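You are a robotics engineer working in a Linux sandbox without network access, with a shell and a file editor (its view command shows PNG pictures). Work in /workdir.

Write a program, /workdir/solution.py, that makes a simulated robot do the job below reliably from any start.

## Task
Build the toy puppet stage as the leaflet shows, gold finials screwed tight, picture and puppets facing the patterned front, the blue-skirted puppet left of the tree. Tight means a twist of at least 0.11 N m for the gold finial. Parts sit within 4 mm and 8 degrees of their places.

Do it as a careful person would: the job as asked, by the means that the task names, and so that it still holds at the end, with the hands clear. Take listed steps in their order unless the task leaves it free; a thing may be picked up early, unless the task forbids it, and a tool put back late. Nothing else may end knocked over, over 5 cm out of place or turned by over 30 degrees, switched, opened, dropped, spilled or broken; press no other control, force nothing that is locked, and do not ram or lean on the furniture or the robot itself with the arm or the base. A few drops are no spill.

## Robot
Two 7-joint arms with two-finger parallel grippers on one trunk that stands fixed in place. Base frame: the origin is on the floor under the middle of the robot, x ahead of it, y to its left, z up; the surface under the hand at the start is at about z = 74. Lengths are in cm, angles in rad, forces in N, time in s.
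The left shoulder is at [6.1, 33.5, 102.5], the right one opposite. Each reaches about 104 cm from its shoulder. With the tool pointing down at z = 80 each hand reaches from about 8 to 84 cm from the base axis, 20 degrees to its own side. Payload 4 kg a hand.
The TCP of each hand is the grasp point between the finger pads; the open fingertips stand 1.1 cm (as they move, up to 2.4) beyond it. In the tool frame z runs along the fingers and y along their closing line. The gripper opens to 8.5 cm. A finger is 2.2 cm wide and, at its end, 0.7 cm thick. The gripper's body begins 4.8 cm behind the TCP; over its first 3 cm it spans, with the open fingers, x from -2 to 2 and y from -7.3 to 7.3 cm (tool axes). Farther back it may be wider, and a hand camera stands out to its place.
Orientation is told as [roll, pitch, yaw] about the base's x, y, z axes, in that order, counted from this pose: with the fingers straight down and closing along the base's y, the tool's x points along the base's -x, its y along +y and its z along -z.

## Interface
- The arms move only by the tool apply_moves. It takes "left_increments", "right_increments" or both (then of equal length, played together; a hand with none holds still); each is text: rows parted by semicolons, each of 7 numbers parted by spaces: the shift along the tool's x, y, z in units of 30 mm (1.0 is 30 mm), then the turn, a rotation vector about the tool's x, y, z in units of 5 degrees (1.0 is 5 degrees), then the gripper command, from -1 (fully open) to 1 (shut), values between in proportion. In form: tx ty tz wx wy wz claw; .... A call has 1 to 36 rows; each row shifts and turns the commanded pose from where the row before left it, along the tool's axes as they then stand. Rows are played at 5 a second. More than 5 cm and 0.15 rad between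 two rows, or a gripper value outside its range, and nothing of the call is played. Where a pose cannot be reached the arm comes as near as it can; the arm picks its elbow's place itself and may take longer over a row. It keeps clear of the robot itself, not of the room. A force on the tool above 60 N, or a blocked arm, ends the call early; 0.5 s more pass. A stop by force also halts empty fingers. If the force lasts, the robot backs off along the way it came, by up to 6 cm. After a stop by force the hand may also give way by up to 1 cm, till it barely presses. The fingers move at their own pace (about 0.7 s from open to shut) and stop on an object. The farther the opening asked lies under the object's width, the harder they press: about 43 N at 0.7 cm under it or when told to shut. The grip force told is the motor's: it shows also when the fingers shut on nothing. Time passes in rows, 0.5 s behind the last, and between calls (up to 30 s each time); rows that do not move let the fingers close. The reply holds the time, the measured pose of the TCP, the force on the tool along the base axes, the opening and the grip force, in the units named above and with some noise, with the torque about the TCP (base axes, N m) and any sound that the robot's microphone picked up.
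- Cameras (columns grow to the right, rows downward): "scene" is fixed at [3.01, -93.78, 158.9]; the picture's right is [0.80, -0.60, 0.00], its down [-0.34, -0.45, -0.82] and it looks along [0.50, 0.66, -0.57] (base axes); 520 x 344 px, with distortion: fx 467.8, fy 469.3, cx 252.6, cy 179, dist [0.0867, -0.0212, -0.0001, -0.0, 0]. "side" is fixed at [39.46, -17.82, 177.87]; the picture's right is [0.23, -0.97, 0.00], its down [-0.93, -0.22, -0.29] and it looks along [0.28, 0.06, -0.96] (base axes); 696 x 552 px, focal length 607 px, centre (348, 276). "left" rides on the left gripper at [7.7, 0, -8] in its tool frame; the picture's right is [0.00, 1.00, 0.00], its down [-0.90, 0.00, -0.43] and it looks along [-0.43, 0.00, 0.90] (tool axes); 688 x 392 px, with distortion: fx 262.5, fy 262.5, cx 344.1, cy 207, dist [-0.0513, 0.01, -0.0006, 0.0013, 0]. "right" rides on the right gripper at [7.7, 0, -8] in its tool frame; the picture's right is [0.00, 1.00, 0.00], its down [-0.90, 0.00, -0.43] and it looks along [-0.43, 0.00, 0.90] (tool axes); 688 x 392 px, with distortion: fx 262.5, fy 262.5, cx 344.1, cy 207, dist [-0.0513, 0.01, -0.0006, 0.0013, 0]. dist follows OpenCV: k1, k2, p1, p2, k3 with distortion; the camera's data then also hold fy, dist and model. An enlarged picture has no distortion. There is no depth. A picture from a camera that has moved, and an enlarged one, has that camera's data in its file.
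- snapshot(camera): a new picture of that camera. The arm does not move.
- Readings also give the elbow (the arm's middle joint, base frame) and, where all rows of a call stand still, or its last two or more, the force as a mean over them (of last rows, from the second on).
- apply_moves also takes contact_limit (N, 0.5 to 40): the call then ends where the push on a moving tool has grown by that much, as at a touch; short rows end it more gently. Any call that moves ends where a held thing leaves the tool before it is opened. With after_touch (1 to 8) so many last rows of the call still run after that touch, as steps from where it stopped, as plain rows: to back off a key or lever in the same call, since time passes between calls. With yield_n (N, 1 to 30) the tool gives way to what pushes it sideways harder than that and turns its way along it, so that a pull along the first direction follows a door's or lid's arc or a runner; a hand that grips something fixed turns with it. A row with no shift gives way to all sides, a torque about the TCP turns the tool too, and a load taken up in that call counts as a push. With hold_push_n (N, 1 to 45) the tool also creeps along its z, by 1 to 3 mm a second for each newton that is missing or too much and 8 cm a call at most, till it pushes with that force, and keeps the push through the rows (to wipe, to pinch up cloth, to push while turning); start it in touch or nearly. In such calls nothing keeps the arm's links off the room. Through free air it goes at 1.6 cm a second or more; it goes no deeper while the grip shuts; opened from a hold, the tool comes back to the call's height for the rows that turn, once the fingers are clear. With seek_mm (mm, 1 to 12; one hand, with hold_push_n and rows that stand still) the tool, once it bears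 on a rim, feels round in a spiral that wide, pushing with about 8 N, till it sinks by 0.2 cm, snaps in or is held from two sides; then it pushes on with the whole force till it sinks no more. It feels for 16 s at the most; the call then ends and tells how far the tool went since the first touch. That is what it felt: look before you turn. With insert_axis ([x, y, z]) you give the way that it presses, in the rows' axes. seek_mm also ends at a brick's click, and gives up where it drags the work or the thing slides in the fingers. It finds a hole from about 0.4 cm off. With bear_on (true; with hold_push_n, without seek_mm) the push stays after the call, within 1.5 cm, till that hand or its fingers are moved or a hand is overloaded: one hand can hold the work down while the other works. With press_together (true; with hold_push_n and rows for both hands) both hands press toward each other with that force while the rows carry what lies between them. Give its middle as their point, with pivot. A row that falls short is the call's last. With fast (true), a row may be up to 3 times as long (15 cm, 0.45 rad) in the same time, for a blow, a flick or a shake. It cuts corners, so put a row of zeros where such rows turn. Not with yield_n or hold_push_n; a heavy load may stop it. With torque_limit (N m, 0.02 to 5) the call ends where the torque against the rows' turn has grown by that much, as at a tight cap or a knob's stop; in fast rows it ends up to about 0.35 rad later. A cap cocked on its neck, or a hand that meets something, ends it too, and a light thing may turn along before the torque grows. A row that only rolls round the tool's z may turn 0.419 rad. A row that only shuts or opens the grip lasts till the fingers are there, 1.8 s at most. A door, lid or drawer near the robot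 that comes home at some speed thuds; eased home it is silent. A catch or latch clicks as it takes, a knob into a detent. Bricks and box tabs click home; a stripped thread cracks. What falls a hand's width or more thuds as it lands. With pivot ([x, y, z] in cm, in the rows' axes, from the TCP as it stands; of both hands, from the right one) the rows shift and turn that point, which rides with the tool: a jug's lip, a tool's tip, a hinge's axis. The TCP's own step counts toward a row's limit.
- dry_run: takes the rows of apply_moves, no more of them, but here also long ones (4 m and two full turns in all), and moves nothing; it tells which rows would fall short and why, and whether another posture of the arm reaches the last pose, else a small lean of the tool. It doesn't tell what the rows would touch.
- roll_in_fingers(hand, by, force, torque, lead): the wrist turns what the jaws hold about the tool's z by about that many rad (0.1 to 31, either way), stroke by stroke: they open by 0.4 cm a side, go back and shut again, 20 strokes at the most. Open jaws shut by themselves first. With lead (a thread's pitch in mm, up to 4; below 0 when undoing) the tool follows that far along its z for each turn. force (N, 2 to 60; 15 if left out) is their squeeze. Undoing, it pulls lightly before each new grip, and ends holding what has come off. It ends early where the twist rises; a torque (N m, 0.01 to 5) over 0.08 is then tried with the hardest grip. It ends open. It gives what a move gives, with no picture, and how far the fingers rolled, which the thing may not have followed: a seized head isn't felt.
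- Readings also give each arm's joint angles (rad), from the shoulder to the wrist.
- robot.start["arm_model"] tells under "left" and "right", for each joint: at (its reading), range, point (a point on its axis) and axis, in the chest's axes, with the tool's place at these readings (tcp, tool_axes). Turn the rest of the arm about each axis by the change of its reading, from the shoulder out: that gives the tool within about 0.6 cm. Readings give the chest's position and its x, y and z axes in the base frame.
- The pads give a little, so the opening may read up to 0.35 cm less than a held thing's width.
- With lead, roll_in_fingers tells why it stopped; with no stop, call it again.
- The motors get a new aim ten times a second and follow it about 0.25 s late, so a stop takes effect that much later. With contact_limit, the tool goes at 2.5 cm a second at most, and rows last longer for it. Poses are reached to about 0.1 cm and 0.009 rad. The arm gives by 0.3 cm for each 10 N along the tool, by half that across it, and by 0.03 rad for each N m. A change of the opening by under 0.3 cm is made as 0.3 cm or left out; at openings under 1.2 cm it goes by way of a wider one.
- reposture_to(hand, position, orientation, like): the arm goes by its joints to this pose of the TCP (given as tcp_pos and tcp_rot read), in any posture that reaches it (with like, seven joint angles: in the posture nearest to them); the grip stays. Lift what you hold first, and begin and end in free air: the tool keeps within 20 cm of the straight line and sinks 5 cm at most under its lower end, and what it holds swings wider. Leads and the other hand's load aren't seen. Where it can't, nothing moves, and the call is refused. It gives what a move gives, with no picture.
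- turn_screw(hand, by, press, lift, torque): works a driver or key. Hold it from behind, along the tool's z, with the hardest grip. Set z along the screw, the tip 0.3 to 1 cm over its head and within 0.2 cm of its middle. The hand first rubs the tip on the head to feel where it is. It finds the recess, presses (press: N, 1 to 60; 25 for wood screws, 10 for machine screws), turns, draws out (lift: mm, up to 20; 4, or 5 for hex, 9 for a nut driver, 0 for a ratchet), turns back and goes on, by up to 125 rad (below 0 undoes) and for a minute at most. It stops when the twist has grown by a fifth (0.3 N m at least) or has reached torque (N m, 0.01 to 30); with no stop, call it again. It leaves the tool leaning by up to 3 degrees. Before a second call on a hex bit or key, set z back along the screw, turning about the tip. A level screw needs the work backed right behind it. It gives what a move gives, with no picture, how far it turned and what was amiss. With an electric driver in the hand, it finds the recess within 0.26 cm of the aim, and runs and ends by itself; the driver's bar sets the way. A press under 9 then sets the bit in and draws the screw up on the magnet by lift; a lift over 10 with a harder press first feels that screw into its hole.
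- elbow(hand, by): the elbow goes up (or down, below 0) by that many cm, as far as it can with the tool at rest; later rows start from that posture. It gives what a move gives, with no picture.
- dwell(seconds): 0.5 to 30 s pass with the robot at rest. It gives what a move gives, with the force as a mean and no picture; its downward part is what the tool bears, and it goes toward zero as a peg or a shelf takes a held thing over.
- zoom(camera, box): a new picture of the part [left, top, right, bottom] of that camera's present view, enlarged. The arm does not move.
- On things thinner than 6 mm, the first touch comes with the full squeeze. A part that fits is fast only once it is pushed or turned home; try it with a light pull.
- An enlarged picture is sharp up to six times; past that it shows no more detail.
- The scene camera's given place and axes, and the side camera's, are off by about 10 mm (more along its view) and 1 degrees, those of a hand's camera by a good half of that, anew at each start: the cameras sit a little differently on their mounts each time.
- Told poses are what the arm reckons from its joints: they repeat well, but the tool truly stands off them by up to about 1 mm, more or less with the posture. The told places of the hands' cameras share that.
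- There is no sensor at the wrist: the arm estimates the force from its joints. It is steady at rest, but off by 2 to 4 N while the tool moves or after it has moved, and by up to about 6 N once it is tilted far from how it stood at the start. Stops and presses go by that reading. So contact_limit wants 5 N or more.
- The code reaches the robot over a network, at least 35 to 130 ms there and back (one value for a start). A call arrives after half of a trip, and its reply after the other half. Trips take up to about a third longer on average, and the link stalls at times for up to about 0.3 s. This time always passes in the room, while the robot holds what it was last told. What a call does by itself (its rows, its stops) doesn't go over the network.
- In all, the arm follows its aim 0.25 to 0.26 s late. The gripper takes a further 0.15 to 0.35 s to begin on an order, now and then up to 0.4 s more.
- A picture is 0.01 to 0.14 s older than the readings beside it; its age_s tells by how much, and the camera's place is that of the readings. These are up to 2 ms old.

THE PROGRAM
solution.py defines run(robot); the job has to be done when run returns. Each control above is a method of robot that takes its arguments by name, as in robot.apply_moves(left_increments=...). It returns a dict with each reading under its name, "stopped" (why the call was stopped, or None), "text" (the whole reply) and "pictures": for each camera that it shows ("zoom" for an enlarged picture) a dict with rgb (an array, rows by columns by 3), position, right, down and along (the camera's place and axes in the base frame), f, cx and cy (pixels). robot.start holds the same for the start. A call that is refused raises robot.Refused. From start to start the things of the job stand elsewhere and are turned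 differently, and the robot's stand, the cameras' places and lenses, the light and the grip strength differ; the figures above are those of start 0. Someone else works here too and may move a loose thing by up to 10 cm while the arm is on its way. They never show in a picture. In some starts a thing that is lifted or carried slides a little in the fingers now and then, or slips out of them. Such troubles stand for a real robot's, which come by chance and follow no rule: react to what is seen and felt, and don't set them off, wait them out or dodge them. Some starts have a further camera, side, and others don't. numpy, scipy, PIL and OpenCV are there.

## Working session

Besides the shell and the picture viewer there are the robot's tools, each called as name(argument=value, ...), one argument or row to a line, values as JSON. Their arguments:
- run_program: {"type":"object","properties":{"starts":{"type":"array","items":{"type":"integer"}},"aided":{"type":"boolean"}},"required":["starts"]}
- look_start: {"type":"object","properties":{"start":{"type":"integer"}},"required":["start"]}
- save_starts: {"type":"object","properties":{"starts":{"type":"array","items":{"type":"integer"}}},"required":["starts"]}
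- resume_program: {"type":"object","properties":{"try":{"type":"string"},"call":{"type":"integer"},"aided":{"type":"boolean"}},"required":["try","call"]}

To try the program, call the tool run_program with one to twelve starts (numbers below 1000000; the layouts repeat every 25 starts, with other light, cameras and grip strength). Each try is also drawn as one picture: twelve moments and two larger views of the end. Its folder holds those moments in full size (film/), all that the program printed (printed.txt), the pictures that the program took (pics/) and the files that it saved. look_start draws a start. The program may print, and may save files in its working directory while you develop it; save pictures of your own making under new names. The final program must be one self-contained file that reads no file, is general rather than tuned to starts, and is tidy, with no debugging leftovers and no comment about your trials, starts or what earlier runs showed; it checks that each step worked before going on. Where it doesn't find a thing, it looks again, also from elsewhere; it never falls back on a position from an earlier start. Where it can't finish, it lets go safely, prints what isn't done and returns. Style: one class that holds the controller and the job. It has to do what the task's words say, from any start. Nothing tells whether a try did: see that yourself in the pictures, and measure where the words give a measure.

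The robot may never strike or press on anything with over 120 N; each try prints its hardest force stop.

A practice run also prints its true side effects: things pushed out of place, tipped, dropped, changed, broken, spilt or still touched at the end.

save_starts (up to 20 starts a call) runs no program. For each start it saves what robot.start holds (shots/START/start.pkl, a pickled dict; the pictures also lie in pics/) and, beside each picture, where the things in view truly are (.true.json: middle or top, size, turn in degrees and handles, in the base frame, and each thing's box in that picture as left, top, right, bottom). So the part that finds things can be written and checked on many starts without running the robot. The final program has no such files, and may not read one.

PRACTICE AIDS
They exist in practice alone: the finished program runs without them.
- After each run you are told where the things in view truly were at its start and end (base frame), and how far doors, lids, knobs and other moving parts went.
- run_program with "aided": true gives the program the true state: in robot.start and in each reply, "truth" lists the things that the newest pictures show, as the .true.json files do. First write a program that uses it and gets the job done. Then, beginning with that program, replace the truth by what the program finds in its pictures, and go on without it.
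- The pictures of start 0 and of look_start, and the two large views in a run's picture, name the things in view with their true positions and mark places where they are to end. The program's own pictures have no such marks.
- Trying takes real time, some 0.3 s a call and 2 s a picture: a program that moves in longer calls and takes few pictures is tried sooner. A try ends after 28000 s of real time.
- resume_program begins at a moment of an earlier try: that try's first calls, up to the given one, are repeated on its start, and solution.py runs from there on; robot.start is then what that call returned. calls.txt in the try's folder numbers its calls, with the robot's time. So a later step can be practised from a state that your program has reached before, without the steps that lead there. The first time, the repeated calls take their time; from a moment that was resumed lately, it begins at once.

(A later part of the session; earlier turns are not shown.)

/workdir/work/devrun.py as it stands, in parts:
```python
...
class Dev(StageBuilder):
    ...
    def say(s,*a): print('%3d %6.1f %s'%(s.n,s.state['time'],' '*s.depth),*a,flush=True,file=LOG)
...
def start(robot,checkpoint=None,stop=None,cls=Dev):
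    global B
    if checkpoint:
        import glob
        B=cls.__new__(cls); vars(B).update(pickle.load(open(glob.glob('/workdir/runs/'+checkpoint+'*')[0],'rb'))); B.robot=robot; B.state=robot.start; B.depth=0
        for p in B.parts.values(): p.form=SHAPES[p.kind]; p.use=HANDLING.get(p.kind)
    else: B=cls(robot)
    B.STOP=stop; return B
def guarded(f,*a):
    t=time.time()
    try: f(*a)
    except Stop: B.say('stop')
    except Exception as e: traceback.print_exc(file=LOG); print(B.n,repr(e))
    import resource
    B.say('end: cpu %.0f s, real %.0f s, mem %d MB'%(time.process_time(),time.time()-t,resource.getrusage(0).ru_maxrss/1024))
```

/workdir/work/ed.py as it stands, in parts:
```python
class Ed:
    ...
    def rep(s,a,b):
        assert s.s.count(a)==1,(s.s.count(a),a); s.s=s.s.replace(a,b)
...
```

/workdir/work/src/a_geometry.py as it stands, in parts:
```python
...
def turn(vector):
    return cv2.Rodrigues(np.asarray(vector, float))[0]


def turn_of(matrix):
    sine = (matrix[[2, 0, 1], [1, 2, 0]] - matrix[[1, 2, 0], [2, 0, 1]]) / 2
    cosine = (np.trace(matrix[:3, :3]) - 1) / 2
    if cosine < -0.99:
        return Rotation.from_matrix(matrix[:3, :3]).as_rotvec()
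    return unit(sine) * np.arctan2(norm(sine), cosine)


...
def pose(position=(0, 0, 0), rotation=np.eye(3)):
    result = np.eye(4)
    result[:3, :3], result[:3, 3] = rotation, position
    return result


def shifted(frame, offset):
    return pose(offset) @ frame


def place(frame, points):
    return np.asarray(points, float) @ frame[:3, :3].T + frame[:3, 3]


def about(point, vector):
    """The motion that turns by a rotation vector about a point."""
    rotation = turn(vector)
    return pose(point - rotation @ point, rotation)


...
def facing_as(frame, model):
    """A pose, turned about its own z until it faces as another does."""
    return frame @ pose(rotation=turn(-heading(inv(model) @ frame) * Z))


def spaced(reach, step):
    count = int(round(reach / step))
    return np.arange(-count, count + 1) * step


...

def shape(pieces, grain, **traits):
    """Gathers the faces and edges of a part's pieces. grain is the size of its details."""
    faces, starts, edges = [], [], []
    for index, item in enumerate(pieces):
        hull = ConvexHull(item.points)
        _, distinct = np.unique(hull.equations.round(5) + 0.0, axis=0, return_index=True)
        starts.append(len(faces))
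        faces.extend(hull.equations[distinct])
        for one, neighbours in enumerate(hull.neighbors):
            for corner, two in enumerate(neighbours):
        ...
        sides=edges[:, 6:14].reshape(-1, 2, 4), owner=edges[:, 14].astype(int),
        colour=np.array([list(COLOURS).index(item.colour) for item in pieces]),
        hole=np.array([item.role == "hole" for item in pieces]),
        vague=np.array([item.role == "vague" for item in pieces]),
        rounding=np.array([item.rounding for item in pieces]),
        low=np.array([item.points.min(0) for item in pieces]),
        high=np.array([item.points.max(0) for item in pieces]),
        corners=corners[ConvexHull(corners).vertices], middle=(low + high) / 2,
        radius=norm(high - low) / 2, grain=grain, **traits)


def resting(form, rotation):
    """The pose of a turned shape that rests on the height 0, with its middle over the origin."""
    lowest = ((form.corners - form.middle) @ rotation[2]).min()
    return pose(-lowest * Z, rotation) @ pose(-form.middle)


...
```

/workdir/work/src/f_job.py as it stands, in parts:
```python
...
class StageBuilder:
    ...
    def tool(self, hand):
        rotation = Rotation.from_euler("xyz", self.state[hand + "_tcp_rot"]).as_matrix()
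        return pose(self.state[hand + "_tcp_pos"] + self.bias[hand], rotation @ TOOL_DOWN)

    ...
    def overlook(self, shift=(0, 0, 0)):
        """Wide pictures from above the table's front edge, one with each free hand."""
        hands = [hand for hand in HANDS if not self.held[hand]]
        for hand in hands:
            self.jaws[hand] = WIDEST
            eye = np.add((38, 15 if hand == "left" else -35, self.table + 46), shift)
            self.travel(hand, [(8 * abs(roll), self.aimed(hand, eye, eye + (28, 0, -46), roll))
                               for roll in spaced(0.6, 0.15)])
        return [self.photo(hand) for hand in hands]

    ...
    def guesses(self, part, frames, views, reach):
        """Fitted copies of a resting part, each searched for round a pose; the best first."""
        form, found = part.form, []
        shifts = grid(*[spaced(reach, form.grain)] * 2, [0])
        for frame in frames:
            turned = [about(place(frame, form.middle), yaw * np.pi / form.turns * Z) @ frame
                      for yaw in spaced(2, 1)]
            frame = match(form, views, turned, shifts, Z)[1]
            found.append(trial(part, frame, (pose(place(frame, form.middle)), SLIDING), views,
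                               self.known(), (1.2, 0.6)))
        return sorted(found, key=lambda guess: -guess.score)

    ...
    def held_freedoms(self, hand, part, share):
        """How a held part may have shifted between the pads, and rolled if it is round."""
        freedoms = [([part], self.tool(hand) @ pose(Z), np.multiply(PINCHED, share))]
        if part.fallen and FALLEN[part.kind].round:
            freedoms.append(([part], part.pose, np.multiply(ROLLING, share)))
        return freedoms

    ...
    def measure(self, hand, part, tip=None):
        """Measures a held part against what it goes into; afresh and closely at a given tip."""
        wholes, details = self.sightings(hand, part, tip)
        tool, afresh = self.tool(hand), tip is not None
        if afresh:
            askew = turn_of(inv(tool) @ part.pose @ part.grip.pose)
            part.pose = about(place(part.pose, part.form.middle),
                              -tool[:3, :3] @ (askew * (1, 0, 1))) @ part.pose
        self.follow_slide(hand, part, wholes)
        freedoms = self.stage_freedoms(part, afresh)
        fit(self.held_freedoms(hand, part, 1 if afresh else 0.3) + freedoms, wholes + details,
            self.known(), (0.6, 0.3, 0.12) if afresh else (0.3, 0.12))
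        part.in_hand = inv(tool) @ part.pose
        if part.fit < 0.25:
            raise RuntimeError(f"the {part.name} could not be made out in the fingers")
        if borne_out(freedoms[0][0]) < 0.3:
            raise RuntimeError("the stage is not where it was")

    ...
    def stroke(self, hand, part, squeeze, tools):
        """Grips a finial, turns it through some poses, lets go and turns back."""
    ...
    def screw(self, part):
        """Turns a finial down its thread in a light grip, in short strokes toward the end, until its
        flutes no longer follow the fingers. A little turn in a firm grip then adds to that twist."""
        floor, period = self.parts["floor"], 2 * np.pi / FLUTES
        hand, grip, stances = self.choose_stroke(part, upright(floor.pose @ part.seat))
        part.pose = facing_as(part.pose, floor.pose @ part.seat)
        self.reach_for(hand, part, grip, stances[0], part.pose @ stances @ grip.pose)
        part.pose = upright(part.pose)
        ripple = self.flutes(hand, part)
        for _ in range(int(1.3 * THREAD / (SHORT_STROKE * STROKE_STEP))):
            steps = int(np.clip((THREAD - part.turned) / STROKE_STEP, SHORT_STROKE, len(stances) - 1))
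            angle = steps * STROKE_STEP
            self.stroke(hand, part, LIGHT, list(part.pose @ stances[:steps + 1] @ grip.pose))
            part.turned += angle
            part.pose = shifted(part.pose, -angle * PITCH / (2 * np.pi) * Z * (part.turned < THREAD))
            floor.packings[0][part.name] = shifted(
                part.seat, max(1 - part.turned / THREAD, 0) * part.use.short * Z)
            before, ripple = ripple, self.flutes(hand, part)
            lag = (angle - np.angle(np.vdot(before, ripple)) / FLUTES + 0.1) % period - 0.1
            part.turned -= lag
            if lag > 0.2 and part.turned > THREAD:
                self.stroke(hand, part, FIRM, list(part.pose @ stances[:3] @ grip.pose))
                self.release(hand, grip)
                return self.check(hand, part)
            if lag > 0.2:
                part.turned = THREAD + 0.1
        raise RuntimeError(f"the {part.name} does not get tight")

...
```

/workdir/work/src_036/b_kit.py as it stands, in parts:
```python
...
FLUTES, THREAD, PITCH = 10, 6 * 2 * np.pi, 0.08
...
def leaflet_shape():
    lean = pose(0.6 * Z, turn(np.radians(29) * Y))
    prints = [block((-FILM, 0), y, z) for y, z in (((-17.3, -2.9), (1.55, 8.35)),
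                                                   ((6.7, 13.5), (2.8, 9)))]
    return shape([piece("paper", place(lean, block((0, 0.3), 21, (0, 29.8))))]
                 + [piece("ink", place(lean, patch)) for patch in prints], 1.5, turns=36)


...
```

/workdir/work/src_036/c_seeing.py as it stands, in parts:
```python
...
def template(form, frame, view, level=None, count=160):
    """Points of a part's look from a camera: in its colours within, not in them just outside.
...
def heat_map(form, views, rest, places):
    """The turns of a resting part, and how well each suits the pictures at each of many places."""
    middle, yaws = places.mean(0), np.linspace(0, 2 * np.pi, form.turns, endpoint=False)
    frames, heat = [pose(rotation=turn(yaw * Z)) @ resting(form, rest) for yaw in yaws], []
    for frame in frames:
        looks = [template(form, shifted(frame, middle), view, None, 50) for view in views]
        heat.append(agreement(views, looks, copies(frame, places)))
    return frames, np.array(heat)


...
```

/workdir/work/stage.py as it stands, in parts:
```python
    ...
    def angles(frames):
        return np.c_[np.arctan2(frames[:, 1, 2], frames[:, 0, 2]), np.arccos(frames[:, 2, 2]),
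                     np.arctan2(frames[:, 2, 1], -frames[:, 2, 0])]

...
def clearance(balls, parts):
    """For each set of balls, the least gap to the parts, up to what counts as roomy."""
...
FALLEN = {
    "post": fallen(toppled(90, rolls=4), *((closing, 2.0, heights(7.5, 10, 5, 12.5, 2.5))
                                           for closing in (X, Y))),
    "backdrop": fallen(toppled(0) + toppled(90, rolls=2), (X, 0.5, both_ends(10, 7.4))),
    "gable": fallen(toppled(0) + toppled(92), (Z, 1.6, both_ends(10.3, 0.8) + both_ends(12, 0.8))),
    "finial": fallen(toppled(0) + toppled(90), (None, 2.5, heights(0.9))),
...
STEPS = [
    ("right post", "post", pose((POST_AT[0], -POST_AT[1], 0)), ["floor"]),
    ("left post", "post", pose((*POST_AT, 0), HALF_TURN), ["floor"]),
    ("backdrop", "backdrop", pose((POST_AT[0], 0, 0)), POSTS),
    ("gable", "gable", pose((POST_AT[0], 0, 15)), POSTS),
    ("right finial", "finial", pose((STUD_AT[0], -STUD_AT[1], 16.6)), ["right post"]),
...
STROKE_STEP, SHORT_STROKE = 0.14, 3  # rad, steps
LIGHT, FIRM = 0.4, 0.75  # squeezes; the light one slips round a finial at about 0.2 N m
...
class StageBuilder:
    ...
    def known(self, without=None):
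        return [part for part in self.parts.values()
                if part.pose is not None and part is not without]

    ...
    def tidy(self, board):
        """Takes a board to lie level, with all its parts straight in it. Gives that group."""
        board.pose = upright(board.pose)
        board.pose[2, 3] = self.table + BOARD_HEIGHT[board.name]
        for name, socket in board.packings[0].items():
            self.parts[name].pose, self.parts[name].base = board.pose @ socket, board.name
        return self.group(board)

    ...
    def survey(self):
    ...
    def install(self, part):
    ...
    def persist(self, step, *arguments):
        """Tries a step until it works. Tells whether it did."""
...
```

```bash
cd /workdir/work; export OMP_NUM_THREADS=1 OPENBLAS_NUM_THREADS=1; python - <<'E'
from ed import Ed
with Ed('src/a_geometry.py') as e:
    e.rep('''def shape(pieces, grain, **traits):
    """Gathers the faces and edges of a part's pieces. grain is the size of its details."""''','''def shape(pieces, grain, turns=1, sweep=2 * np.pi):
    """Gathers the faces and edges of a part's pieces. grain is the size of its details; it is
    searched for in so many turns over a sweep of angles."""''')
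    e.rep("radius=norm(high - low) / 2, grain=grain, **traits)","radius=norm(high - low) / 2, grain=grain, yaws=(np.arange(turns) / turns - 0.5) * sweep,\n        yaw_step=sweep / turns)")
with Ed('src/b_kit.py') as e:
    e.rep("for patch in prints], 1.5, turns=36)","for patch in prints], 1.5, 14, 1.6)")
with Ed('src/c_seeing.py') as e:
    e.rep('''    middle, yaws = places.mean(0), np.linspace(0, 2 * np.pi, form.turns, endpoint=False)
    frames, heat = [pose(rotation=turn(yaw * Z)) @ resting(form, rest) for yaw in yaws], []
    for frame in frames:
        looks = [template(form, shifted(frame, middle), view, None, 50) for view in views]
''','''    middle, count = places.mean(0), int(np.clip(10 * form.radius, 60, 160))
    frames, heat = [pose(rotation=turn(yaw * Z)) @ resting(form, rest) for yaw in form.yaws], []
    for frame in frames:
        looks = [template(form, shifted(frame, middle), view, None, count) for view in views]
''')
with Ed('src/f_job.py') as e:
    e.rep('''yaw * np.pi / form.turns * Z) @ frame
                      for yaw in spaced(2, 1)]''','''share * form.yaw_step * Z) @ frame
                      for share in spaced(1, 0.5)]''')
    e.rep('''                               for roll in spaced(0.6, 0.15)])''','''                               for roll in spaced(0.6, 0.15)], needed=not any(shift))''')
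    e.rep('''        if part.fallen and FALLEN[part.kind].round:
''','''        if FALLEN[part.kind].round and part.use.twins == 1:
''')
    e.rep('''            askew = turn_of(inv(tool) @ part.pose @ part.grip.pose)
            part.pose = about(place(part.pose, part.form.middle),
                              -tool[:3, :3] @ (askew * (1, 0, 1))) @ part.pose
''','''            askew = turn_of(inv(tool) @ part.pose @ part.grip.pose) * (1, 0, 1)
            square = about(place(part.pose, part.form.middle), -tool[:3, :3] @ askew) @ part.pose
            part.pose = facing_as(square, part.pose) if FALLEN[part.kind].round else square
''')
    e.rep('''                self.stroke(hand, part, FIRM, list(part.pose @ stances[:3] @ grip.pose))
''','''                steps = SHORT_STROKE - (part.turned > THREAD + 0.55)
                self.stroke(hand, part, FIRM, list(part.pose @ stances[:steps + 1] @ grip.pose))
''')
E
grep -n "turns\b" src/*.py | grep -v "turns=" ; sh mk.sh; python mock.py "[0]"; cat t2.py; ls ../runs | grep 032
```

```text
src/a_geometry.py:66:    """The motion that turns by a rotation vector about a point."""
src/a_geometry.py:143:    searched for in so many turns over a sweep of angles."""
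src/a_geometry.py:171:        radius=norm(high - low) / 2, grain=grain, yaws=(np.arange(turns) / turns - 0.5) * sweep,
src/a_geometry.py:172:        yaw_step=sweep / turns)
src/c_seeing.py:165:    """The turns of a resting part, and how well each suits the pictures at each of many places."""
src/c_seeing.py:184:def likely_turns(form, views, rests, places):
src/c_seeing.py:356:    """The ripple of light and shade round a finial's cone. Its phase turns with the flutes."""
src/e_plan.py:57:    toward the other. It looks the same in `twins` turns about z. It is first measured at `hover`
src/e_plan.py:102:    """The turns in which a fallen part may rest, and its handles: closing line, width and points.
src/f_job.py:269:        """Parks a hand and there turns the joints into a fresh posture that suits its goal."""
src/f_job.py:446:        starts = likely_turns(form, views, FALLEN[part.kind].rests, places) + [frame]
src/f_job.py:607:        """The turns in which a part can be taken as standing, each with its lift."""
src/f_job.py:618:        """The turns in which a part can go in, each seated, just above that and hovering."""
src/f_job.py:970:        """Grips a finial, turns it through some poses, lets go and turns back."""
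0 sim 1094 s, calls 416 pics 280 cpu 18 strain 2.6 elbows 6 reps 0 12  
from off import *
import re
def cases(pattern='032_start*'):
    for d in sorted(glob.glob('/workdir/runs/'+pattern)):
        run=os.path.basename(d)
        for f in sorted(glob.glob(d+'/c*_fallen_*')):
            n=int(os.path.basename(f)[1:4]); name=os.path.basename(f)[12:-4].replace('_',' ')
            yield run,n,name
if __name__=='__main__':
    ims=[]
    for run,n,name in cases():
        if name==sys.argv[1] and os.path.exists('/workdir/runs/%s/views/%03d.pkl'%(run,n+4)):
            for k in (3,4):
                v=loadview(run,n+k); im=v.rgb[...,::-1]; im=im[::-1,::-1] if v.pose[2,1]>0 else im
                im=np.ascontiguousarray(im[:,172:516] if len(sys.argv)>2 else cv2.resize(im,None,fx=.5,fy=.5,interpolation=cv2.INTER_AREA)); cv2.putText(im,run[-3:],(5,18),0,.6,(255,255,255),2); ims.append(im)
    sheet(ims,4)
032_start101
032_start102
032_start103
032_start104
032_start105
032_start106
032_start107
032_start108
032_start109
032_start110
032_start111
032_start112
```

```bash
cd /workdir/work; export OMP_NUM_THREADS=1 OPENBLAS_NUM_THREADS=1; cat > fall.py <<'E'
"""mock: rescue planning for synthetic fallen poses"""
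from mock import *
import mock
class M(Mock):
    def grasp(s,hand,part,grip,stance):
        s.robot.width[hand]=grip.width; super().grasp(hand,part,grip,stance)
    def hand_over(s,giver,part):
        s.over+=1; t=time.process_time(); r=super().hand_over(giver,part); s.log.append('hand over cpu %.1f'%(time.process_time()-t)); return r
def setup(n,name,seed):
    m=M(n); m.over=0; m.calibrate=lambda f:None; m.survey(); rng=np.random.default_rng(seed); f=m.parts['floor']
    for nm,*_ in STEPS:
        p=m.parts[nm]
        if p.base: m.parts[p.base].packings[0].pop(nm)
        if nm==name: break
        f.packings[0][nm]=p.seat; m.tidy(f); p.done=True
    a,b=place(p.pose,p.form.middle),place(f.pose@p.seat,p.form.middle); p.haunts=[p.pose]; p.base=None; p.pose=None; others=m.known()
    for _ in range(3000):
        k=rng.integers(len(FALLEN[p.kind].rests)); at=a+(b-a)*rng.uniform(0,1)+rng.normal(size=3)*5
        for level in (0,2.2,2.4):
            T=shifted(pose(rotation=turn(rng.uniform(0,7)*Z))@resting(p.form,FALLEN[p.kind].rests[k]),(*at[:2],74+level)); sk=np.insert(place(T,p.form.skin),3,0,axis=1)
            mid=np.array([[*at[:2],74+level-.5,0]])
            if sk[:,0].min()>45 and clearance(sk+(0,0,.1,0),others)>0.05 and (level==0 or clearance(mid,others)<0):
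                p.pose,p.fallen=T,True; return m,p,k,level
def one(n,name,seed,verbose=False):
    m,p,k,level=setup(n,name,seed); t=time.process_time(); t0=m.robot.t; T=p.pose.copy(); err=''
    try: m.install(p) if p.kind!='finial' else (setattr(m,'screw',lambda p:None),m.install(p))
    except RuntimeError as e: err=str(e)+' '+'<'.join(f.name for f in traceback.extract_tb(e.__traceback__)[::-1][:4])
    print('%2d %-13s seed %d rest %d lev %.1f at %s over %d sim %.0f cpu %.0f %s %s'%(n,name,seed,k,level,place(T,p.form.middle)[:2].round(0),m.over,m.robot.t-t0,time.process_time()-t,m.log[0][14:30] if m.log else '',err or 'ok'),flush=True)
    if verbose: print('\n'.join(m.log))
    return m,p,T
if __name__=='__main__':
    for name in sys.argv[1].split(','):
        for seed in eval(sys.argv[2]): one(seed%25,name,seed,len(sys.argv)>3)
E
timeout 550 python fall.py "right post,gable,right finial" "range(8)" > o1.txt 2>&1 & timeout 550 python fall.py "left trestle,trunk,tree,blue puppet" "range(8)" > o2.txt 2>&1; wait; cat o1.txt o2.txt | cut -c1-200
```

```text
 0 right post    seed 0 rest 3 lev 0.0 at [82.  6.] over 1 sim 77 cpu 10 left  cost 15.2  ok
 1 right post    seed 1 rest 2 lev 2.4 at [75. -9.] over 1 sim 76 cpu 10 left  cost 15.1  ok
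 2 right post    seed 2 rest 0 lev 2.4 at [ 67. -22.] over 0 sim 51 cpu 3 right cost  6.1  ok
 3 right post    seed 3 rest 3 lev 0.0 at [82.  6.] over 0 sim 60 cpu 5 right cost  6.1  ok
 4 right post    seed 4 rest 3 lev 2.4 at [ 73. -18.] over 1 sim 67 cpu 6 right cost 14.6  ok
 5 right post    seed 5 rest 2 lev 2.4 at [ 70. -15.] over 1 sim 69 cpu 9 right cost 16.1  ok
 6 right post    seed 6 rest 2 lev 2.4 at [72.  8.] over 1 sim 71 cpu 10 left  cost 16.1  ok
 7 right post    seed 7 rest 3 lev 2.4 at [ 69. -25.] over 1 sim 69 cpu 11 right cost 14.6  ok
 0 gable         seed 0 rest 0 lev 0.0 at [50. -7.] over 0 sim 68 cpu 2 right cost  1.9  ok
 1 gable         seed 1 rest 0 lev 0.0 at [52. -7.] over 0 sim 51 cpu 1 right cost  1.9  ok
 2 gable         seed 2 rest 0 lev 0.0 at [55. -2.] over 0 sim 69 cpu 2 right cost  1.9  ok
 3 gable         seed 3 rest 1 lev 2.4 at [62. -1.] over 1 sim 86 cpu 7 left  cost 12.9  ok
 4 gable         seed 4 rest 1 lev 2.4 at [66. -3.] over 1 sim 88 cpu 7 left  cost 12.9  ok
 5 gable         seed 5 rest 1 lev 2.4 at [62. -4.] over 1 sim 88 cpu 9 left  cost 13.2  ok
 6 gable         seed 6 rest 0 lev 0.0 at [ 57. -18.] over 0 sim 0 cpu 0  no grip suits the gable choose_grip<choose_grip<pick<install
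 7 gable         seed 7 rest 1 lev 0.0 at [57. -6.] over 1 sim 90 cpu 7 left  cost 15.4  ok
 0 right finial  seed 0 rest 1 lev 0.0 at [59. -9.] over 0 sim 39 cpu 3 right cost  6.0  ok
 1 right finial  seed 1 rest 0 lev 0.0 at [ 71. -28.] over 0 sim 54 cpu 2 right cost  3.9  ok
 2 right finial  seed 2 rest 1 lev 0.0 at [57. -3.] over 0 sim 42 cpu 4 right cost  5.7  ok
 3 right finial  seed 3 rest 1 lev 0.0 at [59.  7.] over 0 sim 43 cpu 4 right cost  6.1  ok
 4 right finial  seed 4 rest 1 lev 2.4 at [70. -1.] over 0 sim 0 cpu 1  no grip suits the right finial choose_grip<choose_grip<pick<install
 5 right finial  seed 5 rest 1 lev 2.4 at [ 65. -15.] over 0 sim 140 cpu 3 right cost  7.2  ok
 6 right finial  seed 6 rest 0 lev 0.0 at [47.  6.] over 0 sim 45 cpu 2 right cost  2.2  ok
 7 right finial  seed 7 rest 1 lev 2.4 at [ 67. -24.] over 0 sim 0 cpu 2  no grip suits the right finial choose_grip<choose_grip<pick<install
 0 left trestle  seed 0 rest 2 lev 2.2 at [73. 19.] over 1 sim 83 cpu 10 left  cost 13.6  ok
 1 left trestle  seed 1 rest 1 lev 2.4 at [67. -7.] over 0 sim 235 cpu 2 right cost  2.5  ok
 2 left trestle  seed 2 rest 0 lev 2.4 at [62.  0.] over 0 sim 38 cpu 3 right cost  7.8  ok
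 3 left trestle  seed 3 rest 2 lev 2.2 at [71. 17.] over 1 sim 81 cpu 8 left  cost 13.6  ok
 4 left trestle  seed 4 rest 2 lev 2.2 at [77. 13.] over 1 sim 78 cpu 5 left  cost 15.7  ok
 5 left trestle  seed 5 rest 2 lev 0.0 at [65.  6.] over 1 sim 255 cpu 7 left  cost 17.1  ok
 6 left trestle  seed 6 rest 1 lev 0.0 at [53. 14.] over 0 sim 36 cpu 3 left  cost  4.8  ok
 7 left trestle  seed 7 rest 2 lev 2.4 at [64. -3.] over 1 sim 79 cpu 8 left  cost 13.7  ok
 0 trunk         seed 0 rest 6 lev 0.0 at [ 57. -26.] over 1 sim 69 cpu 17 right cost 19.3  ok
 1 trunk         seed 1 rest 2 lev 0.0 at [ 52. -13.] over 1 sim 95 cpu 41 left  cost 18.2  ok
 2 trunk         seed 2 rest 2 lev 0.0 at [ 49. -22.] over 1 sim 19 cpu 37 left  cost 18.2  the right hand has no clear way travel<reach_for<grasp<grasp
 3 trunk         seed 3 rest 6 lev 0.0 at [ 54. -28.] over 1 sim 87 cpu 25 left  cost 18.4  ok
 4 trunk         seed 4 rest 7 lev 2.4 at [ 63. -12.] over 0 sim 0 cpu 0  no grip suits the trunk choose_grip<choose_grip<pick<install
 5 trunk         seed 5 rest 6 lev 0.0 at [ 50. -26.] over 1 sim 20 cpu 31 left  cost 18.2  the right hand has no clear way travel<reach_for<grasp<grasp
 6 trunk         seed 6 rest 4 lev 0.0 at [ 52. -30.] over 1 sim 76 cpu 24 right cost 17.4  ok
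 7 trunk         seed 7 rest 4 lev 0.0 at [ 49. -30.] over 1 sim 92 cpu 60 left  cost 16.9  ok
 0 tree          seed 0 rest 0 lev 2.4 at [ 60. -24.] over 0 sim 43 cpu 2 right cost  8.3  ok
 1 tree          seed 1 rest 0 lev 2.2 at [ 61. -36.] over 0 sim 42 cpu 1 right cost  5.8  ok
 2 tree          seed 2 rest 0 lev 2.2 at [ 63. -39.] over 0 sim 40 cpu 1 right cost  6.3  ok
 3 tree          seed 3 rest 0 lev 0.0 at [ 50. -34.] over 0 sim 40 cpu 1 right cost  5.8  ok
 4 tree          seed 4 rest 0 lev 2.4 at [ 65. -13.] over 0 sim 0 cpu 0  no grip suits the tree choose_grip<choose_grip<pick<install
 5 tree          seed 5 rest 0 lev 2.4 at [ 64. -25.] over 1 sim 75 cpu 2 right cost 19.5  ok
 6 tree          seed 6 rest 0 lev 2.2 at [ 71. -36.] over 0 sim 245 cpu 2 right cost  5.8  ok
 7 tree          seed 7 rest 0 lev 2.4 at [ 61. -24.] over 0 sim 0 cpu 0  no grip suits the tree choose_grip<choose_grip<pick<install
 0 blue puppet   seed 0 rest 6 lev 2.4 at [ 65. -40.] over 1 sim 80 cpu 3 right cost 13.6  ok
 1 blue puppet   seed 1 rest 0 lev 2.2 at [ 56. -49.] over 1 sim 251 cpu 3 right cost 14.8  ok
 2 blue puppet   seed 2 rest 6 lev 2.4 at [ 58. -51.] over 1 sim 78 cpu 3 right cost 13.6  ok
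 3 blue puppet   seed 3 rest 6 lev 2.4 at [ 65. -46.] over 0 sim 38 cpu 1 right cost  5.8  ok
 4 blue puppet   seed 4 rest 7 lev 2.4 at [70. -8.] over 0 sim 0 cpu 1  no grip suits the blue puppet choose_grip<choose_grip<pick<install
 5 blue puppet   seed 5 rest 6 lev 2.2 at [ 65. -47.] over 0 sim 34 cpu 2 right cost  5.8  ok
 6 blue puppet   seed 6 rest 4 lev 2.2 at [ 63. -52.] over 1 sim 67 cpu 2 right cost 15.0  ok
 7 blue puppet   seed 7 rest 4 lev 2.2 at [ 64. -54.] over 1 sim 67 cpu 3 right cost 14.9  ok
```

```bash
cd /workdir; ls runs/037_start12/c* | xargs -n1 basename | tr '\n' ' '; cat > work/droptest.py <<'E'
from devrun import *
def droptest(robot,checkpoint,name,row,stop=None):
    b=start(robot,checkpoint=checkpoint,stop=stop); b.drops={name:row}; p=b.parts[name]
    def go():
        ok=b.persist(b.install,p); b.say('RESULT',ok); print('RESULT',ok)
    guarded(go)
E
cat > solution.py <<'E'
import sys; sys.path.insert(0,'/workdir/work')
from droptest import *
def run(robot):
    droptest(robot,'037_start12/c*_install_gable','gable',3)
E
sed -n 1,3p runs/037_start12/calls.txt
```

```text
c047_install_right_post.pkl c085_install_left_post.pkl c132_install_backdrop.pkl c219_install_gable.pkl c289_install_right_finial.pkl c336_screw_right_finial.pkl c413_install_left_finial.pkl c475_screw_left_finial.pkl c606_install_right_trestle.pkl c653_install_left_trestle.pkl c710_install_trunk.pkl c759_install_tree.pkl c801_install_blue_puppet.pkl c848_install_red_puppet.pkl c889_inspect_.pkl calls.txt 1 1.8 s apply_moves
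2 3.5 s apply_moves
3 3.6 s zoom
```

resume_program(
  try="037_start12",
  call=219,
  aided=true,
)

```text
start 12: the program ran to its end; ended at 428 s after 124 calls; force stops 0; side effects: none; picture: runs/038_start12/film.png
truly, at the start (base frame, cm): stage floor middle [67.5, -11.0, 75.2], turned -99.0 degrees; grooved stage post middle [84.7, 24.5, 84.2], turned -86.0 degrees; black trestle middle [74.7, 23.8, 77.4], turned -86.0 degrees; grooved stage post middle [85.4, 14.5, 84.2], turned 94.0 degrees; black trestle middle [75.5, 13.8, 77.4], turned -86.0 degrees; painted backdrop middle [76.4, -47.5, 81.8], turned -93.0 degrees; carved gable middle [58.1, 2.7, 76.7], turned -122.0 degrees; green banana trunk middle [48.2, -36.2, 75.4], turned -117.0 degrees; blue-skirted little puppet middle [65.4, -54.9, 79.7], turned -93.0 degrees; leaf-shaped tree middle [66.2, -37.9, 80.0], turned -93.0 degrees; red-faced little puppet middle [65.7, -46.4, 79.7], turned -93.0 degrees; gold finial middle [62.2, 33.2, 75.5], turned -62.0 degrees; gold finial middle [59.9, 17.1, 75.5], turned -119.0 degrees
truly, at the end (base frame, cm): stage floor middle [67.5, -11.0, 75.2], turned -99.0 degrees; grooved stage post middle [73.7, 0.7, 84.4], turned -100.0 degrees; black trestle middle [74.7, 23.8, 77.4], turned -86.0 degrees; grooved stage post middle [69.6, -24.0, 84.4], turned 81.0 degrees; black trestle middle [75.5, 13.8, 77.4], turned -86.0 degrees; painted backdrop middle [71.7, -11.6, 83.8], turned -100.0 degrees; carved gable middle [71.7, -11.8, 94.1], turned -100.0 degrees; green banana trunk middle [48.2, -36.2, 75.4], turned -117.0 degrees; blue-skirted little puppet middle [65.4, -54.9, 79.7], turned -93.0 degrees; leaf-shaped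 tree middle [66.1, -37.9, 80.0], turned -93.0 degrees; red-faced little puppet middle [65.7, -46.4, 79.7], turned -93.0 degrees; gold finial middle [62.2, 33.2, 75.5], turned -62.0 degrees; gold finial middle [59.9, 17.1, 75.5], turned -119.0 degrees; stage leaflet middle [94.1, -15.3, 87.3], turned -99.0 degrees; post holder middle [79.6, 19.1, 75.1], turned -86.0 degrees; figure holder middle [70.4, -47.2, 75.1], turned -93.0 degrees
228 the gable slipped out of the fingers
RESULT True
```

```bash
cd /workdir; grep -v "trial/\|fit/confirm\|fit/measure" runs/038_start12/log.txt | cut -c1-230
```

```text
219  256.7  install gable
219  256.7   pick gable
219  256.7    choose_grip gable right cost 1.9 at [ 0.  -0.3  4.6] z [ 0.    0.34 -0.94] x [-0.   0.9  0.3]
221  261.7    guesses gable 1.50 0.78 (58.0 2.6 148)
221  261.7    fit/spot gable: fit 0.78 seen 93 moved [0.   0.01 0.  ] [-0. -0.  0.] err [-0.09 -0.11  0.03] yaw 0 tilt 0/0
223  263.8    guesses gable 1.59 0.80 (58.0 2.6 148)
223  263.8    fit/spot gable: fit 0.80 seen 87 moved [-0.   -0.    0.01] [ 0.  0. -0.] err [-0.07 -0.13  0.05] yaw 0 tilt 0/0
226  268.8    set_jaws right 0.00 -> 1.41 [0.7, 0.4, -0.4]
227  270.2   DROP gable at row 3
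228  273.0  TROUBLE the gable slipped out of the fingers call<call<drive<travel<install<persist
228  273.0  recover 
228  273.0   retreat left
228  273.0   retreat right
229  274.1    set_jaws right 0.70 -> 0.81 [-0.2, -0.1, -0.9]
230  278.9   unwind left
230  278.9    park left
238  298.1   TRUTH carved gable [55.6, 0.2, 74.9] -114.0 95
253  298.1   find 
253  298.1   find 
257  301.7    rummage gable
257  301.7     guesses gable 1.30 0.76 (58.0 -1.0 155) | 0.67 0.42 (57.8 0.2 155) | 0.53 0.31 (53.9 0.3 -8) | 0.41 0.23 (95.8 -56.6 -152) | 0.39 0.23 (94.4 -56.1 -146) | 0.23 0.19 (69.8 -13.6 3)
257  301.7      close_views gable
260  317.6       watch left True az -179 el 28 d 29
262  321.6       watch left True az 106 el 28 d 29
263  321.6     examine gable views 258-263 n 4 FOUND  err [ 0.03 -0.13  0.09] yaw -1 tilt 93/95 97.1 0.79 1.43 t94
263  321.6  install gable
263  321.6   pick gable
263  321.6    choose_grip gable left cost 15.2 at [ 1.7 10.3  0.8] z [-1. -0.  0.] x [ 0. -1.  0.]
265  334.1    guesses gable 1.35 0.78 (58.1 -1.0 155)
265  334.1    fit/spot gable: fit 0.77 seen 43 moved [-0.01 -0.02 -0.01] [-0. -0. -0.] err [ 0.04 -0.05  0.08] yaw -1 tilt 93/95
267  336.1    guesses gable 1.49 0.79 (58.1 -1.0 155)
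267  336.1    fit/spot gable: fit 0.78 seen 38 moved [-0.01 -0.02  0.  ] [ 0. -0. -0.] err [ 0.   -0.1   0.08] yaw -1 tilt 93/95
273  343.8    set_jaws left 0.00 -> 1.59 [-1.3, 2.1, 0.1]
274  345.1   hand_over left gable
274  345.1    park right
280  357.6    fit/spot gable: fit 0.77 seen 100 moved [-0.09  0.02 -0.03] [ 0.1  0.  -0.1] err [-0.06 -0.11  0.05] yaw 9 tilt 50/50
283  359.8    fit/spot gable: fit 0.77 seen 88 moved [-0.03  0.01 -0.03] [0. 0. 0.] err [-0.08 -0.1   0.02] yaw 9 tilt 50/50
287  367.3    set_jaws right 0.00 -> 1.41 [1.1, -0.1, -0.7]
287  367.3    release left
288  368.4     set_jaws left 3.00 -> 3.00 [-1.8, 1.1, 1.0]
289  371.2   park left
291  377.8   enter right gable
293  382.9     watch left True az 134 el 29 d 29
297  389.0     watch left True az -180 el 15 d 29
299  389.0    measure right gable tips-mouths [[0.05, -0.19, 3.25], [0.13, -0.06, 2.95]] part [ 4.35 -0.11 20.9 ] [0.7 0.1 0.3] force [0.4, 0.0, 0.1]
307  399.7     watch left True az 119 el 29 d 29
309  399.7    measure right gable tips-mouths [[-0.06, -0.19, 1.41], [0.11, -0.0, 0.32]] part [ 4.29 -0.14 18.68] [2.5 0.2 0.4] force [1.0, -0.3, 0.2]
314  403.7    measure right gable tips-mouths [[-0.14, -0.21, 0.58], [0.02, 0.01, -0.49]] part [ 4.21 -0.15 17.85] [2.4 0.2 0.4] force [0.6, -1.3, 0.4]
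319  408.5     watch left True az 119 el 15 d 29
322  412.8     watch left True az -164 el 15 d 29
324  412.8    measure right gable tips-mouths [[0.01, 0.09, 0.37], [-0.11, 0.23, -0.57]] part [ 4.22  0.18 17.71] [ 2.2  0.2 -0.2] force [0.5, -1.3, -0.6]
330  418.1    measure right gable tips-mouths [[-0.05, -0.0, -0.55], [-0.14, 0.16, -1.53]] part [ 4.2   0.11 16.76] [ 2.2  0.3 -0.2] force [0.1, -0.4, 0.6]
330  418.1   lower right gable
337  423.2    measure right gable tips-mouths [[0.02, -0.13, -2.77], [-0.05, 0.02, -2.79]] part [ 4.29 -0.02 15.03] [ 0.   0.4 -0.3] force [0.0, -1.0, 3.9]
337  423.2   release right
338  425.1    set_jaws right 2.70 -> 2.73 [-0.3, -1.3, 0.1]
340  427.8    TRUTH carved gable [71.7, -11.8, 94.1] -100.0 0
343  427.8    fit/check gable: fit 0.78 seen 140 moved [-0.02  0.    0.03] [-0.2 -0.2  0.1] err [ 0.05 -0.1   0.1 ] yaw 0 tilt 0/0
343  427.8    fit/check floor: fit 0.87 seen 87 moved [-0.   -0.01 -0.  ] [-0.  -0.   0.1] err [ 0.1  -0.19  0.03] yaw -0 tilt 0/0
343  427.8    fit/check right post: fit 0.00 seen 0 moved [ 0.01 -0.01  0.  ] [-0.  -0.   0.1] err [ 0.08 -0.23  0.1 ] yaw -0 tilt 0/0
343  427.8    fit/check left post: fit 0.67 seen 58 moved [-0.03 -0.01  0.  ] [ 0.  -0.1  0.1] err [ 0.12 -0.21  0.11] yaw 1 tilt 0/0
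343  427.8   check right gable sunk [2.79 2.72]off (array([ 0.09, -0.02,  0.06]), array([-0.1,  0.3, -0.3]))
343  427.8  RESULT True
343  427.8  end: cpu 35 s, real 299 s, mem 263 MB
```

View /workdir/runs/038_start12/film.png

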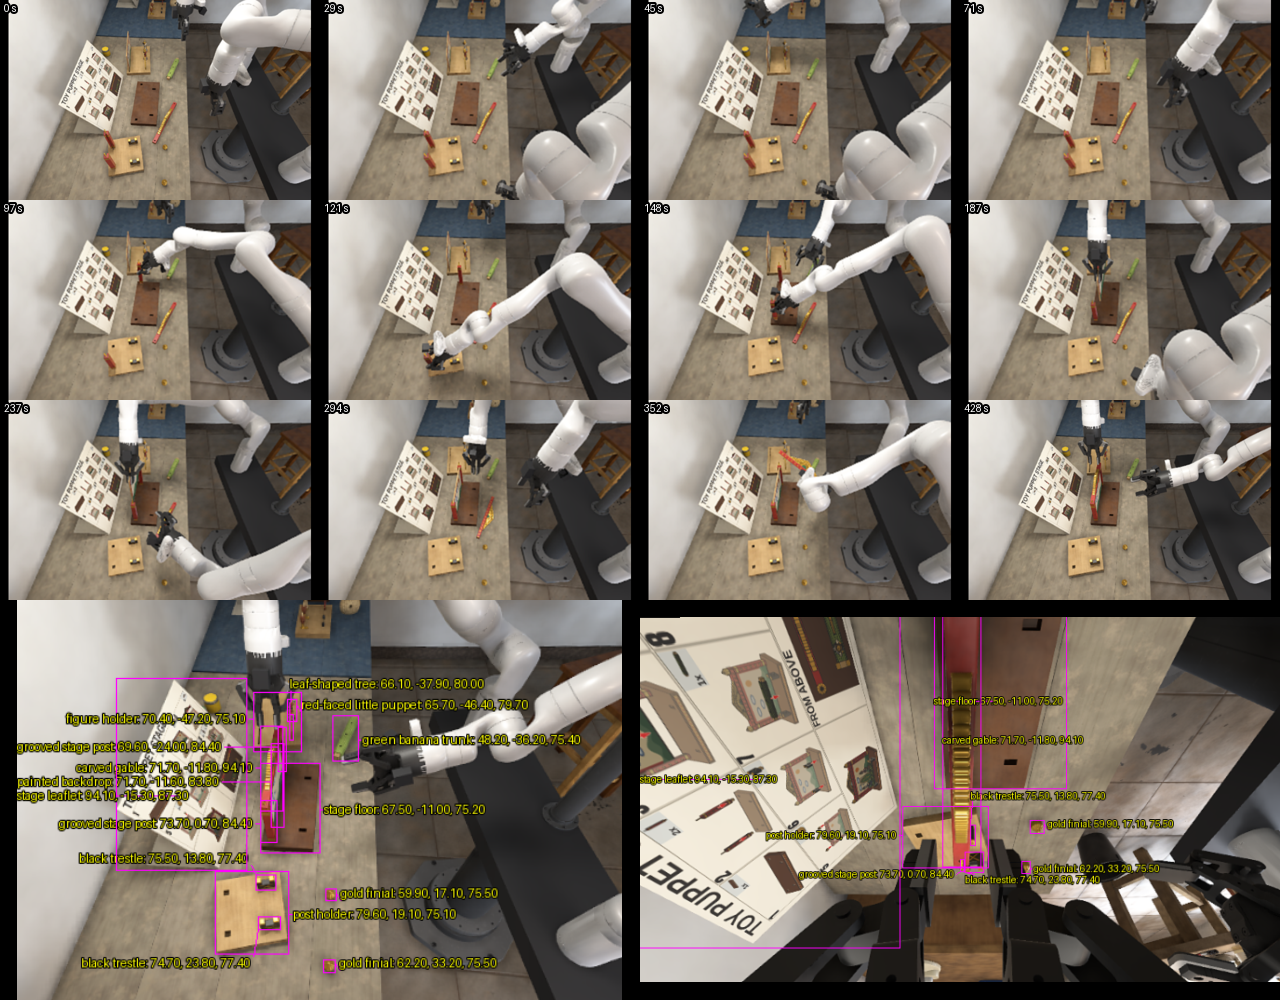

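```bash
cd /workdir/work; cat slides.py; python slides.py 2>&1 | tail -40; for r in 030_start18 031_start24 031_start20; do echo $r; grep -B7 -A6 -m1 "slipped" ../runs/$r/log.txt | grep -v trial/ | cut -c1-200; done
```

```text
import re,sys,glob,numpy as np
for d in sorted(sum([glob.glob('/workdir/runs/%s_start*'%r) for r in sys.argv[1:]],[])):
    out=[]; trials=[]; fresh=False
    for l in open(d+'/log.txt'):
        if ' pick ' in l: fresh=True
        if 'slipped' in l: out.append('DROP '+l.split('the ')[1].split(' slipped')[0])
        m=re.search(r'follow_slide (.*) ([\d.]+) fit ([\d.]+) at \[(.*?)\] \[(.*?)\]',l)
        if m: trials.append((float(m.group(2)),m.group(1),np.array(m.group(4).split(),float),np.array(m.group(5).split(),float)))
        if re.search(r' measure (left|right)',l) and trials:
            best=trials[0]
            for t in trials[1:]:
                if t[0]>best[0]+.15: best=t
            if np.linalg.norm(best[2])>.6 or np.linalg.norm(best[3])>5: out.append('%s%s %s %s'%('' if fresh else '(later) ',best[1],best[2].round(1),best[3]))
            trials=[]; fresh=False
    print(d[-11:],' | '.join(out))
030_start18
239  277.6    park left
242  285.2    guesses gable 1.61 0.82 (56.3 -5.1 164)
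242  285.2    fit/spot gable: fit 0.81 seen 92 moved [0.   0.01 0.  ] [-0. -0.  0.] err [ 0.01 -0.1  -0.12] yaw -0 tilt 0/0
244  287.2    guesses gable 1.57 0.81 (56.3 -5.1 164)
244  287.2    fit/spot gable: fit 0.81 seen 80 moved [-0.   -0.01  0.  ] [-0.  0.  0.] err [-0.   -0.07 -0.11] yaw -0 tilt 0/0
247  292.2    set_jaws right 0.00 -> 1.40 [0.3, -1.4, 2.6]
249  295.4     > apply_moves stopped in row 6 (right hand): the held thing left the tool [] ('right', [0.0, -0.2, 2.8])
249  295.4  TROUBLE the gable slipped out of the fingers call<call<play<drive<travel<install<persist
249  295.4  recover 
249  295.4   retreat left
249  295.4   retreat right
250  296.6    set_jaws right 0.70 -> 0.81 [0.0, -0.3, 2.3]
255  309.9   TRUTH carved gable [54.4, -5.7, 74.9] -108.0 95
258  309.9   fit/confirm right finial: fit 0.70 seen 8 moved [ 0.02  0.01 -0.  ] [ 0.  -0.   0.2] err [ 0.19  0.11 -0.18] yaw 19 tilt 0/0
031_start24
195  253.8    park left
198  261.3    guesses gable 1.56 0.83 (55.7 1.6 5)
198  261.3    fit/spot gable: fit 0.83 seen 93 moved [-0.   -0.01  0.01] [-0.  0. -0.] err [ 0.07  0.07 -0.06] yaw -0 tilt 0/0
200  263.5    guesses gable 1.63 0.83 (55.7 1.6 5)
200  263.5    fit/spot gable: fit 0.84 seen 85 moved [0. 0. 0.] [-0.  0.  0.] err [ 0.1   0.06 -0.05] yaw -0 tilt 0/0
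204  269.8    set_jaws right 0.00 -> 1.40 [-0.2, -0.8, 0.5]
206  273.0     > apply_moves stopped in row 6 (right hand): the held thing left the tool [] ('right', [0.4, -1.4, -0.3])
206  273.0  TROUBLE the gable slipped out of the fingers call<call<play<drive<travel<install<persist
206  273.0  recover 
206  273.0   retreat left
206  273.0   retreat right
207  274.2    set_jaws right 0.70 -> 0.80 [0.3, -1.2, -0.3]
211  289.0   TRUTH carved gable [56.9, -4.1, 74.9] -99.0 95
214  289.0   fit/confirm right finial: fit 0.72 seen 8 moved [-0.04 -0.01 -0.  ] [-0.  -0.   0.1] err [-0.06  0.19 -0.12] yaw 6 tilt 0/0
031_start20
400  561.1    choose_grip left finial left cost 3.7 at [-0.9  0.   3. ] z [ 0.5   0.   -0.87] x [ 0.9 -0.   0.5]
402  564.9    guesses left finial 1.68 0.76 (65.9 30.2 -108)
402  564.9    fit/spot left finial: fit 0.71 seen 8 moved [ 0. -0.  0.] [-0.   0.  -0.3] err [-0.13 -0.14 -0.02] yaw 60 tilt 0/0
404  567.0    guesses left finial 1.70 0.76 (65.8 30.2 -86)
404  567.0    fit/spot left finial: fit 0.70 seen 8 moved [-0. -0.  0.] [-0.  0.  0.] err [-0.21 -0.08 -0.02] yaw 82 tilt 0/0
407  572.5    set_jaws left 0.00 -> 2.52 [0.6, 0.4, -0.3]
409  575.8     > apply_moves stopped in row 6 (left hand): the held thing left the tool [] ('left', [0.3, 0.5, -0.2])
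409  575.8  TROUBLE the left finial slipped out of the fingers call<call<play<drive<travel<install<persist
409  575.8  recover 
409  575.8   retreat left
410  577.0    set_jaws left 0.70 -> 0.80 [0.0, 0.4, -0.5]
411  581.8   retreat right
412  583.0    set_jaws right 4.62 -> 4.64 [0.7, 0.4, 2.4]
416  596.2   TRUTH gold finial [63.4, 22.3, 75.5] -57.0 0
```

```bash
cd /workdir/work; python slides.py 029 030 031 032 034 037 2>&1 | cut -c1-400; grep -c "held thing left" ../runs/03[247]_*/log.txt; grep -h -B1 "held thing left" ../runs/032_*/log.txt | cut -c1-120 | head -60
```

```text
/029_start6 
030_start10 
030_start11 tree [0.2 0.6 0.3] [ 0. -0. -0.]
030_start13 left post [-0.   0.1 -3.2] [-0. -1.  0.]
030_start14 
030_start15 
030_start16 backdrop [-0.  -0.7  0. ] [ 0. -0.  0.]
030_start17 backdrop [-0.3 -0.6  0.2] [-0. -0. -0.] | right trestle [ 0.2  0.  -0.6] [ 0.  1. -0.]
030_start18 DROP gable
031_start19 tree [ 0.2  0.7 -0.6] [-0.  0.  0.]
031_start20 left post [ 0.1  0.  -0.9] [-2. -9.  0.] | backdrop [-0.2 -0.7 -0.1] [ 0. -0.  0.] | DROP left finial
031_start21 
031_start22 backdrop [-0.2 -0.6 -0. ] [ 0.  0. -0.]
031_start23 
031_start24 DROP gable
031_start25 
031_start43 
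32_start101 DROP left post | DROP blue puppet | DROP right finial | DROP gable
32_start102 DROP left post | DROP blue puppet | DROP right finial | DROP gable
32_start103 DROP left post | DROP blue puppet | DROP right finial | DROP gable
32_start104 DROP left post | DROP blue puppet | DROP right finial | DROP gable
32_start105 DROP left post | DROP blue puppet | DROP gable
32_start106 DROP left post | DROP blue puppet
32_start107 DROP left post | DROP blue puppet | DROP right finial | DROP gable
32_start108 DROP left post | DROP blue puppet | DROP right finial | DROP gable
32_start109 DROP left post
32_start110 DROP left post | DROP blue puppet | DROP gable
32_start111 DROP left post | DROP blue puppet | DROP right finial | DROP gable
32_start112 DROP left post | DROP blue puppet | DROP right finial | DROP gable
34_start228 
37_start105 backdrop [-0.  -0.3 -0.5] [ 2. -0.  0.] | gable [ 0.   0.  -0.7] [ 1.  0. -0.] | tree [ 0.   0.4 -1.4] [-1.  0.  0.]
037_start12 
037_start20 backdrop [-0.2 -0.7 -0. ] [0. 0. 0.] | gable [-0.2 -0.5 -0.8] [ 1. -0. -0.]
37_start228 
../runs/032_start101/log.txt:0
../runs/032_start102/log.txt:0
../runs/032_start103/log.txt:0
../runs/032_start104/log.txt:0
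../runs/032_start105/log.txt:0
../runs/032_start106/log.txt:0
../runs/032_start107/log.txt:0
../runs/032_start108/log.txt:0
../runs/032_start109/log.txt:0
../runs/032_start110/log.txt:0
../runs/032_start111/log.txt:0
../runs/032_start112/log.txt:0
../runs/034_start228/log.txt:0
../runs/037_start105/log.txt:0
../runs/037_start12/log.txt:0
../runs/037_start20/log.txt:0
../runs/037_start228/log.txt:0
```

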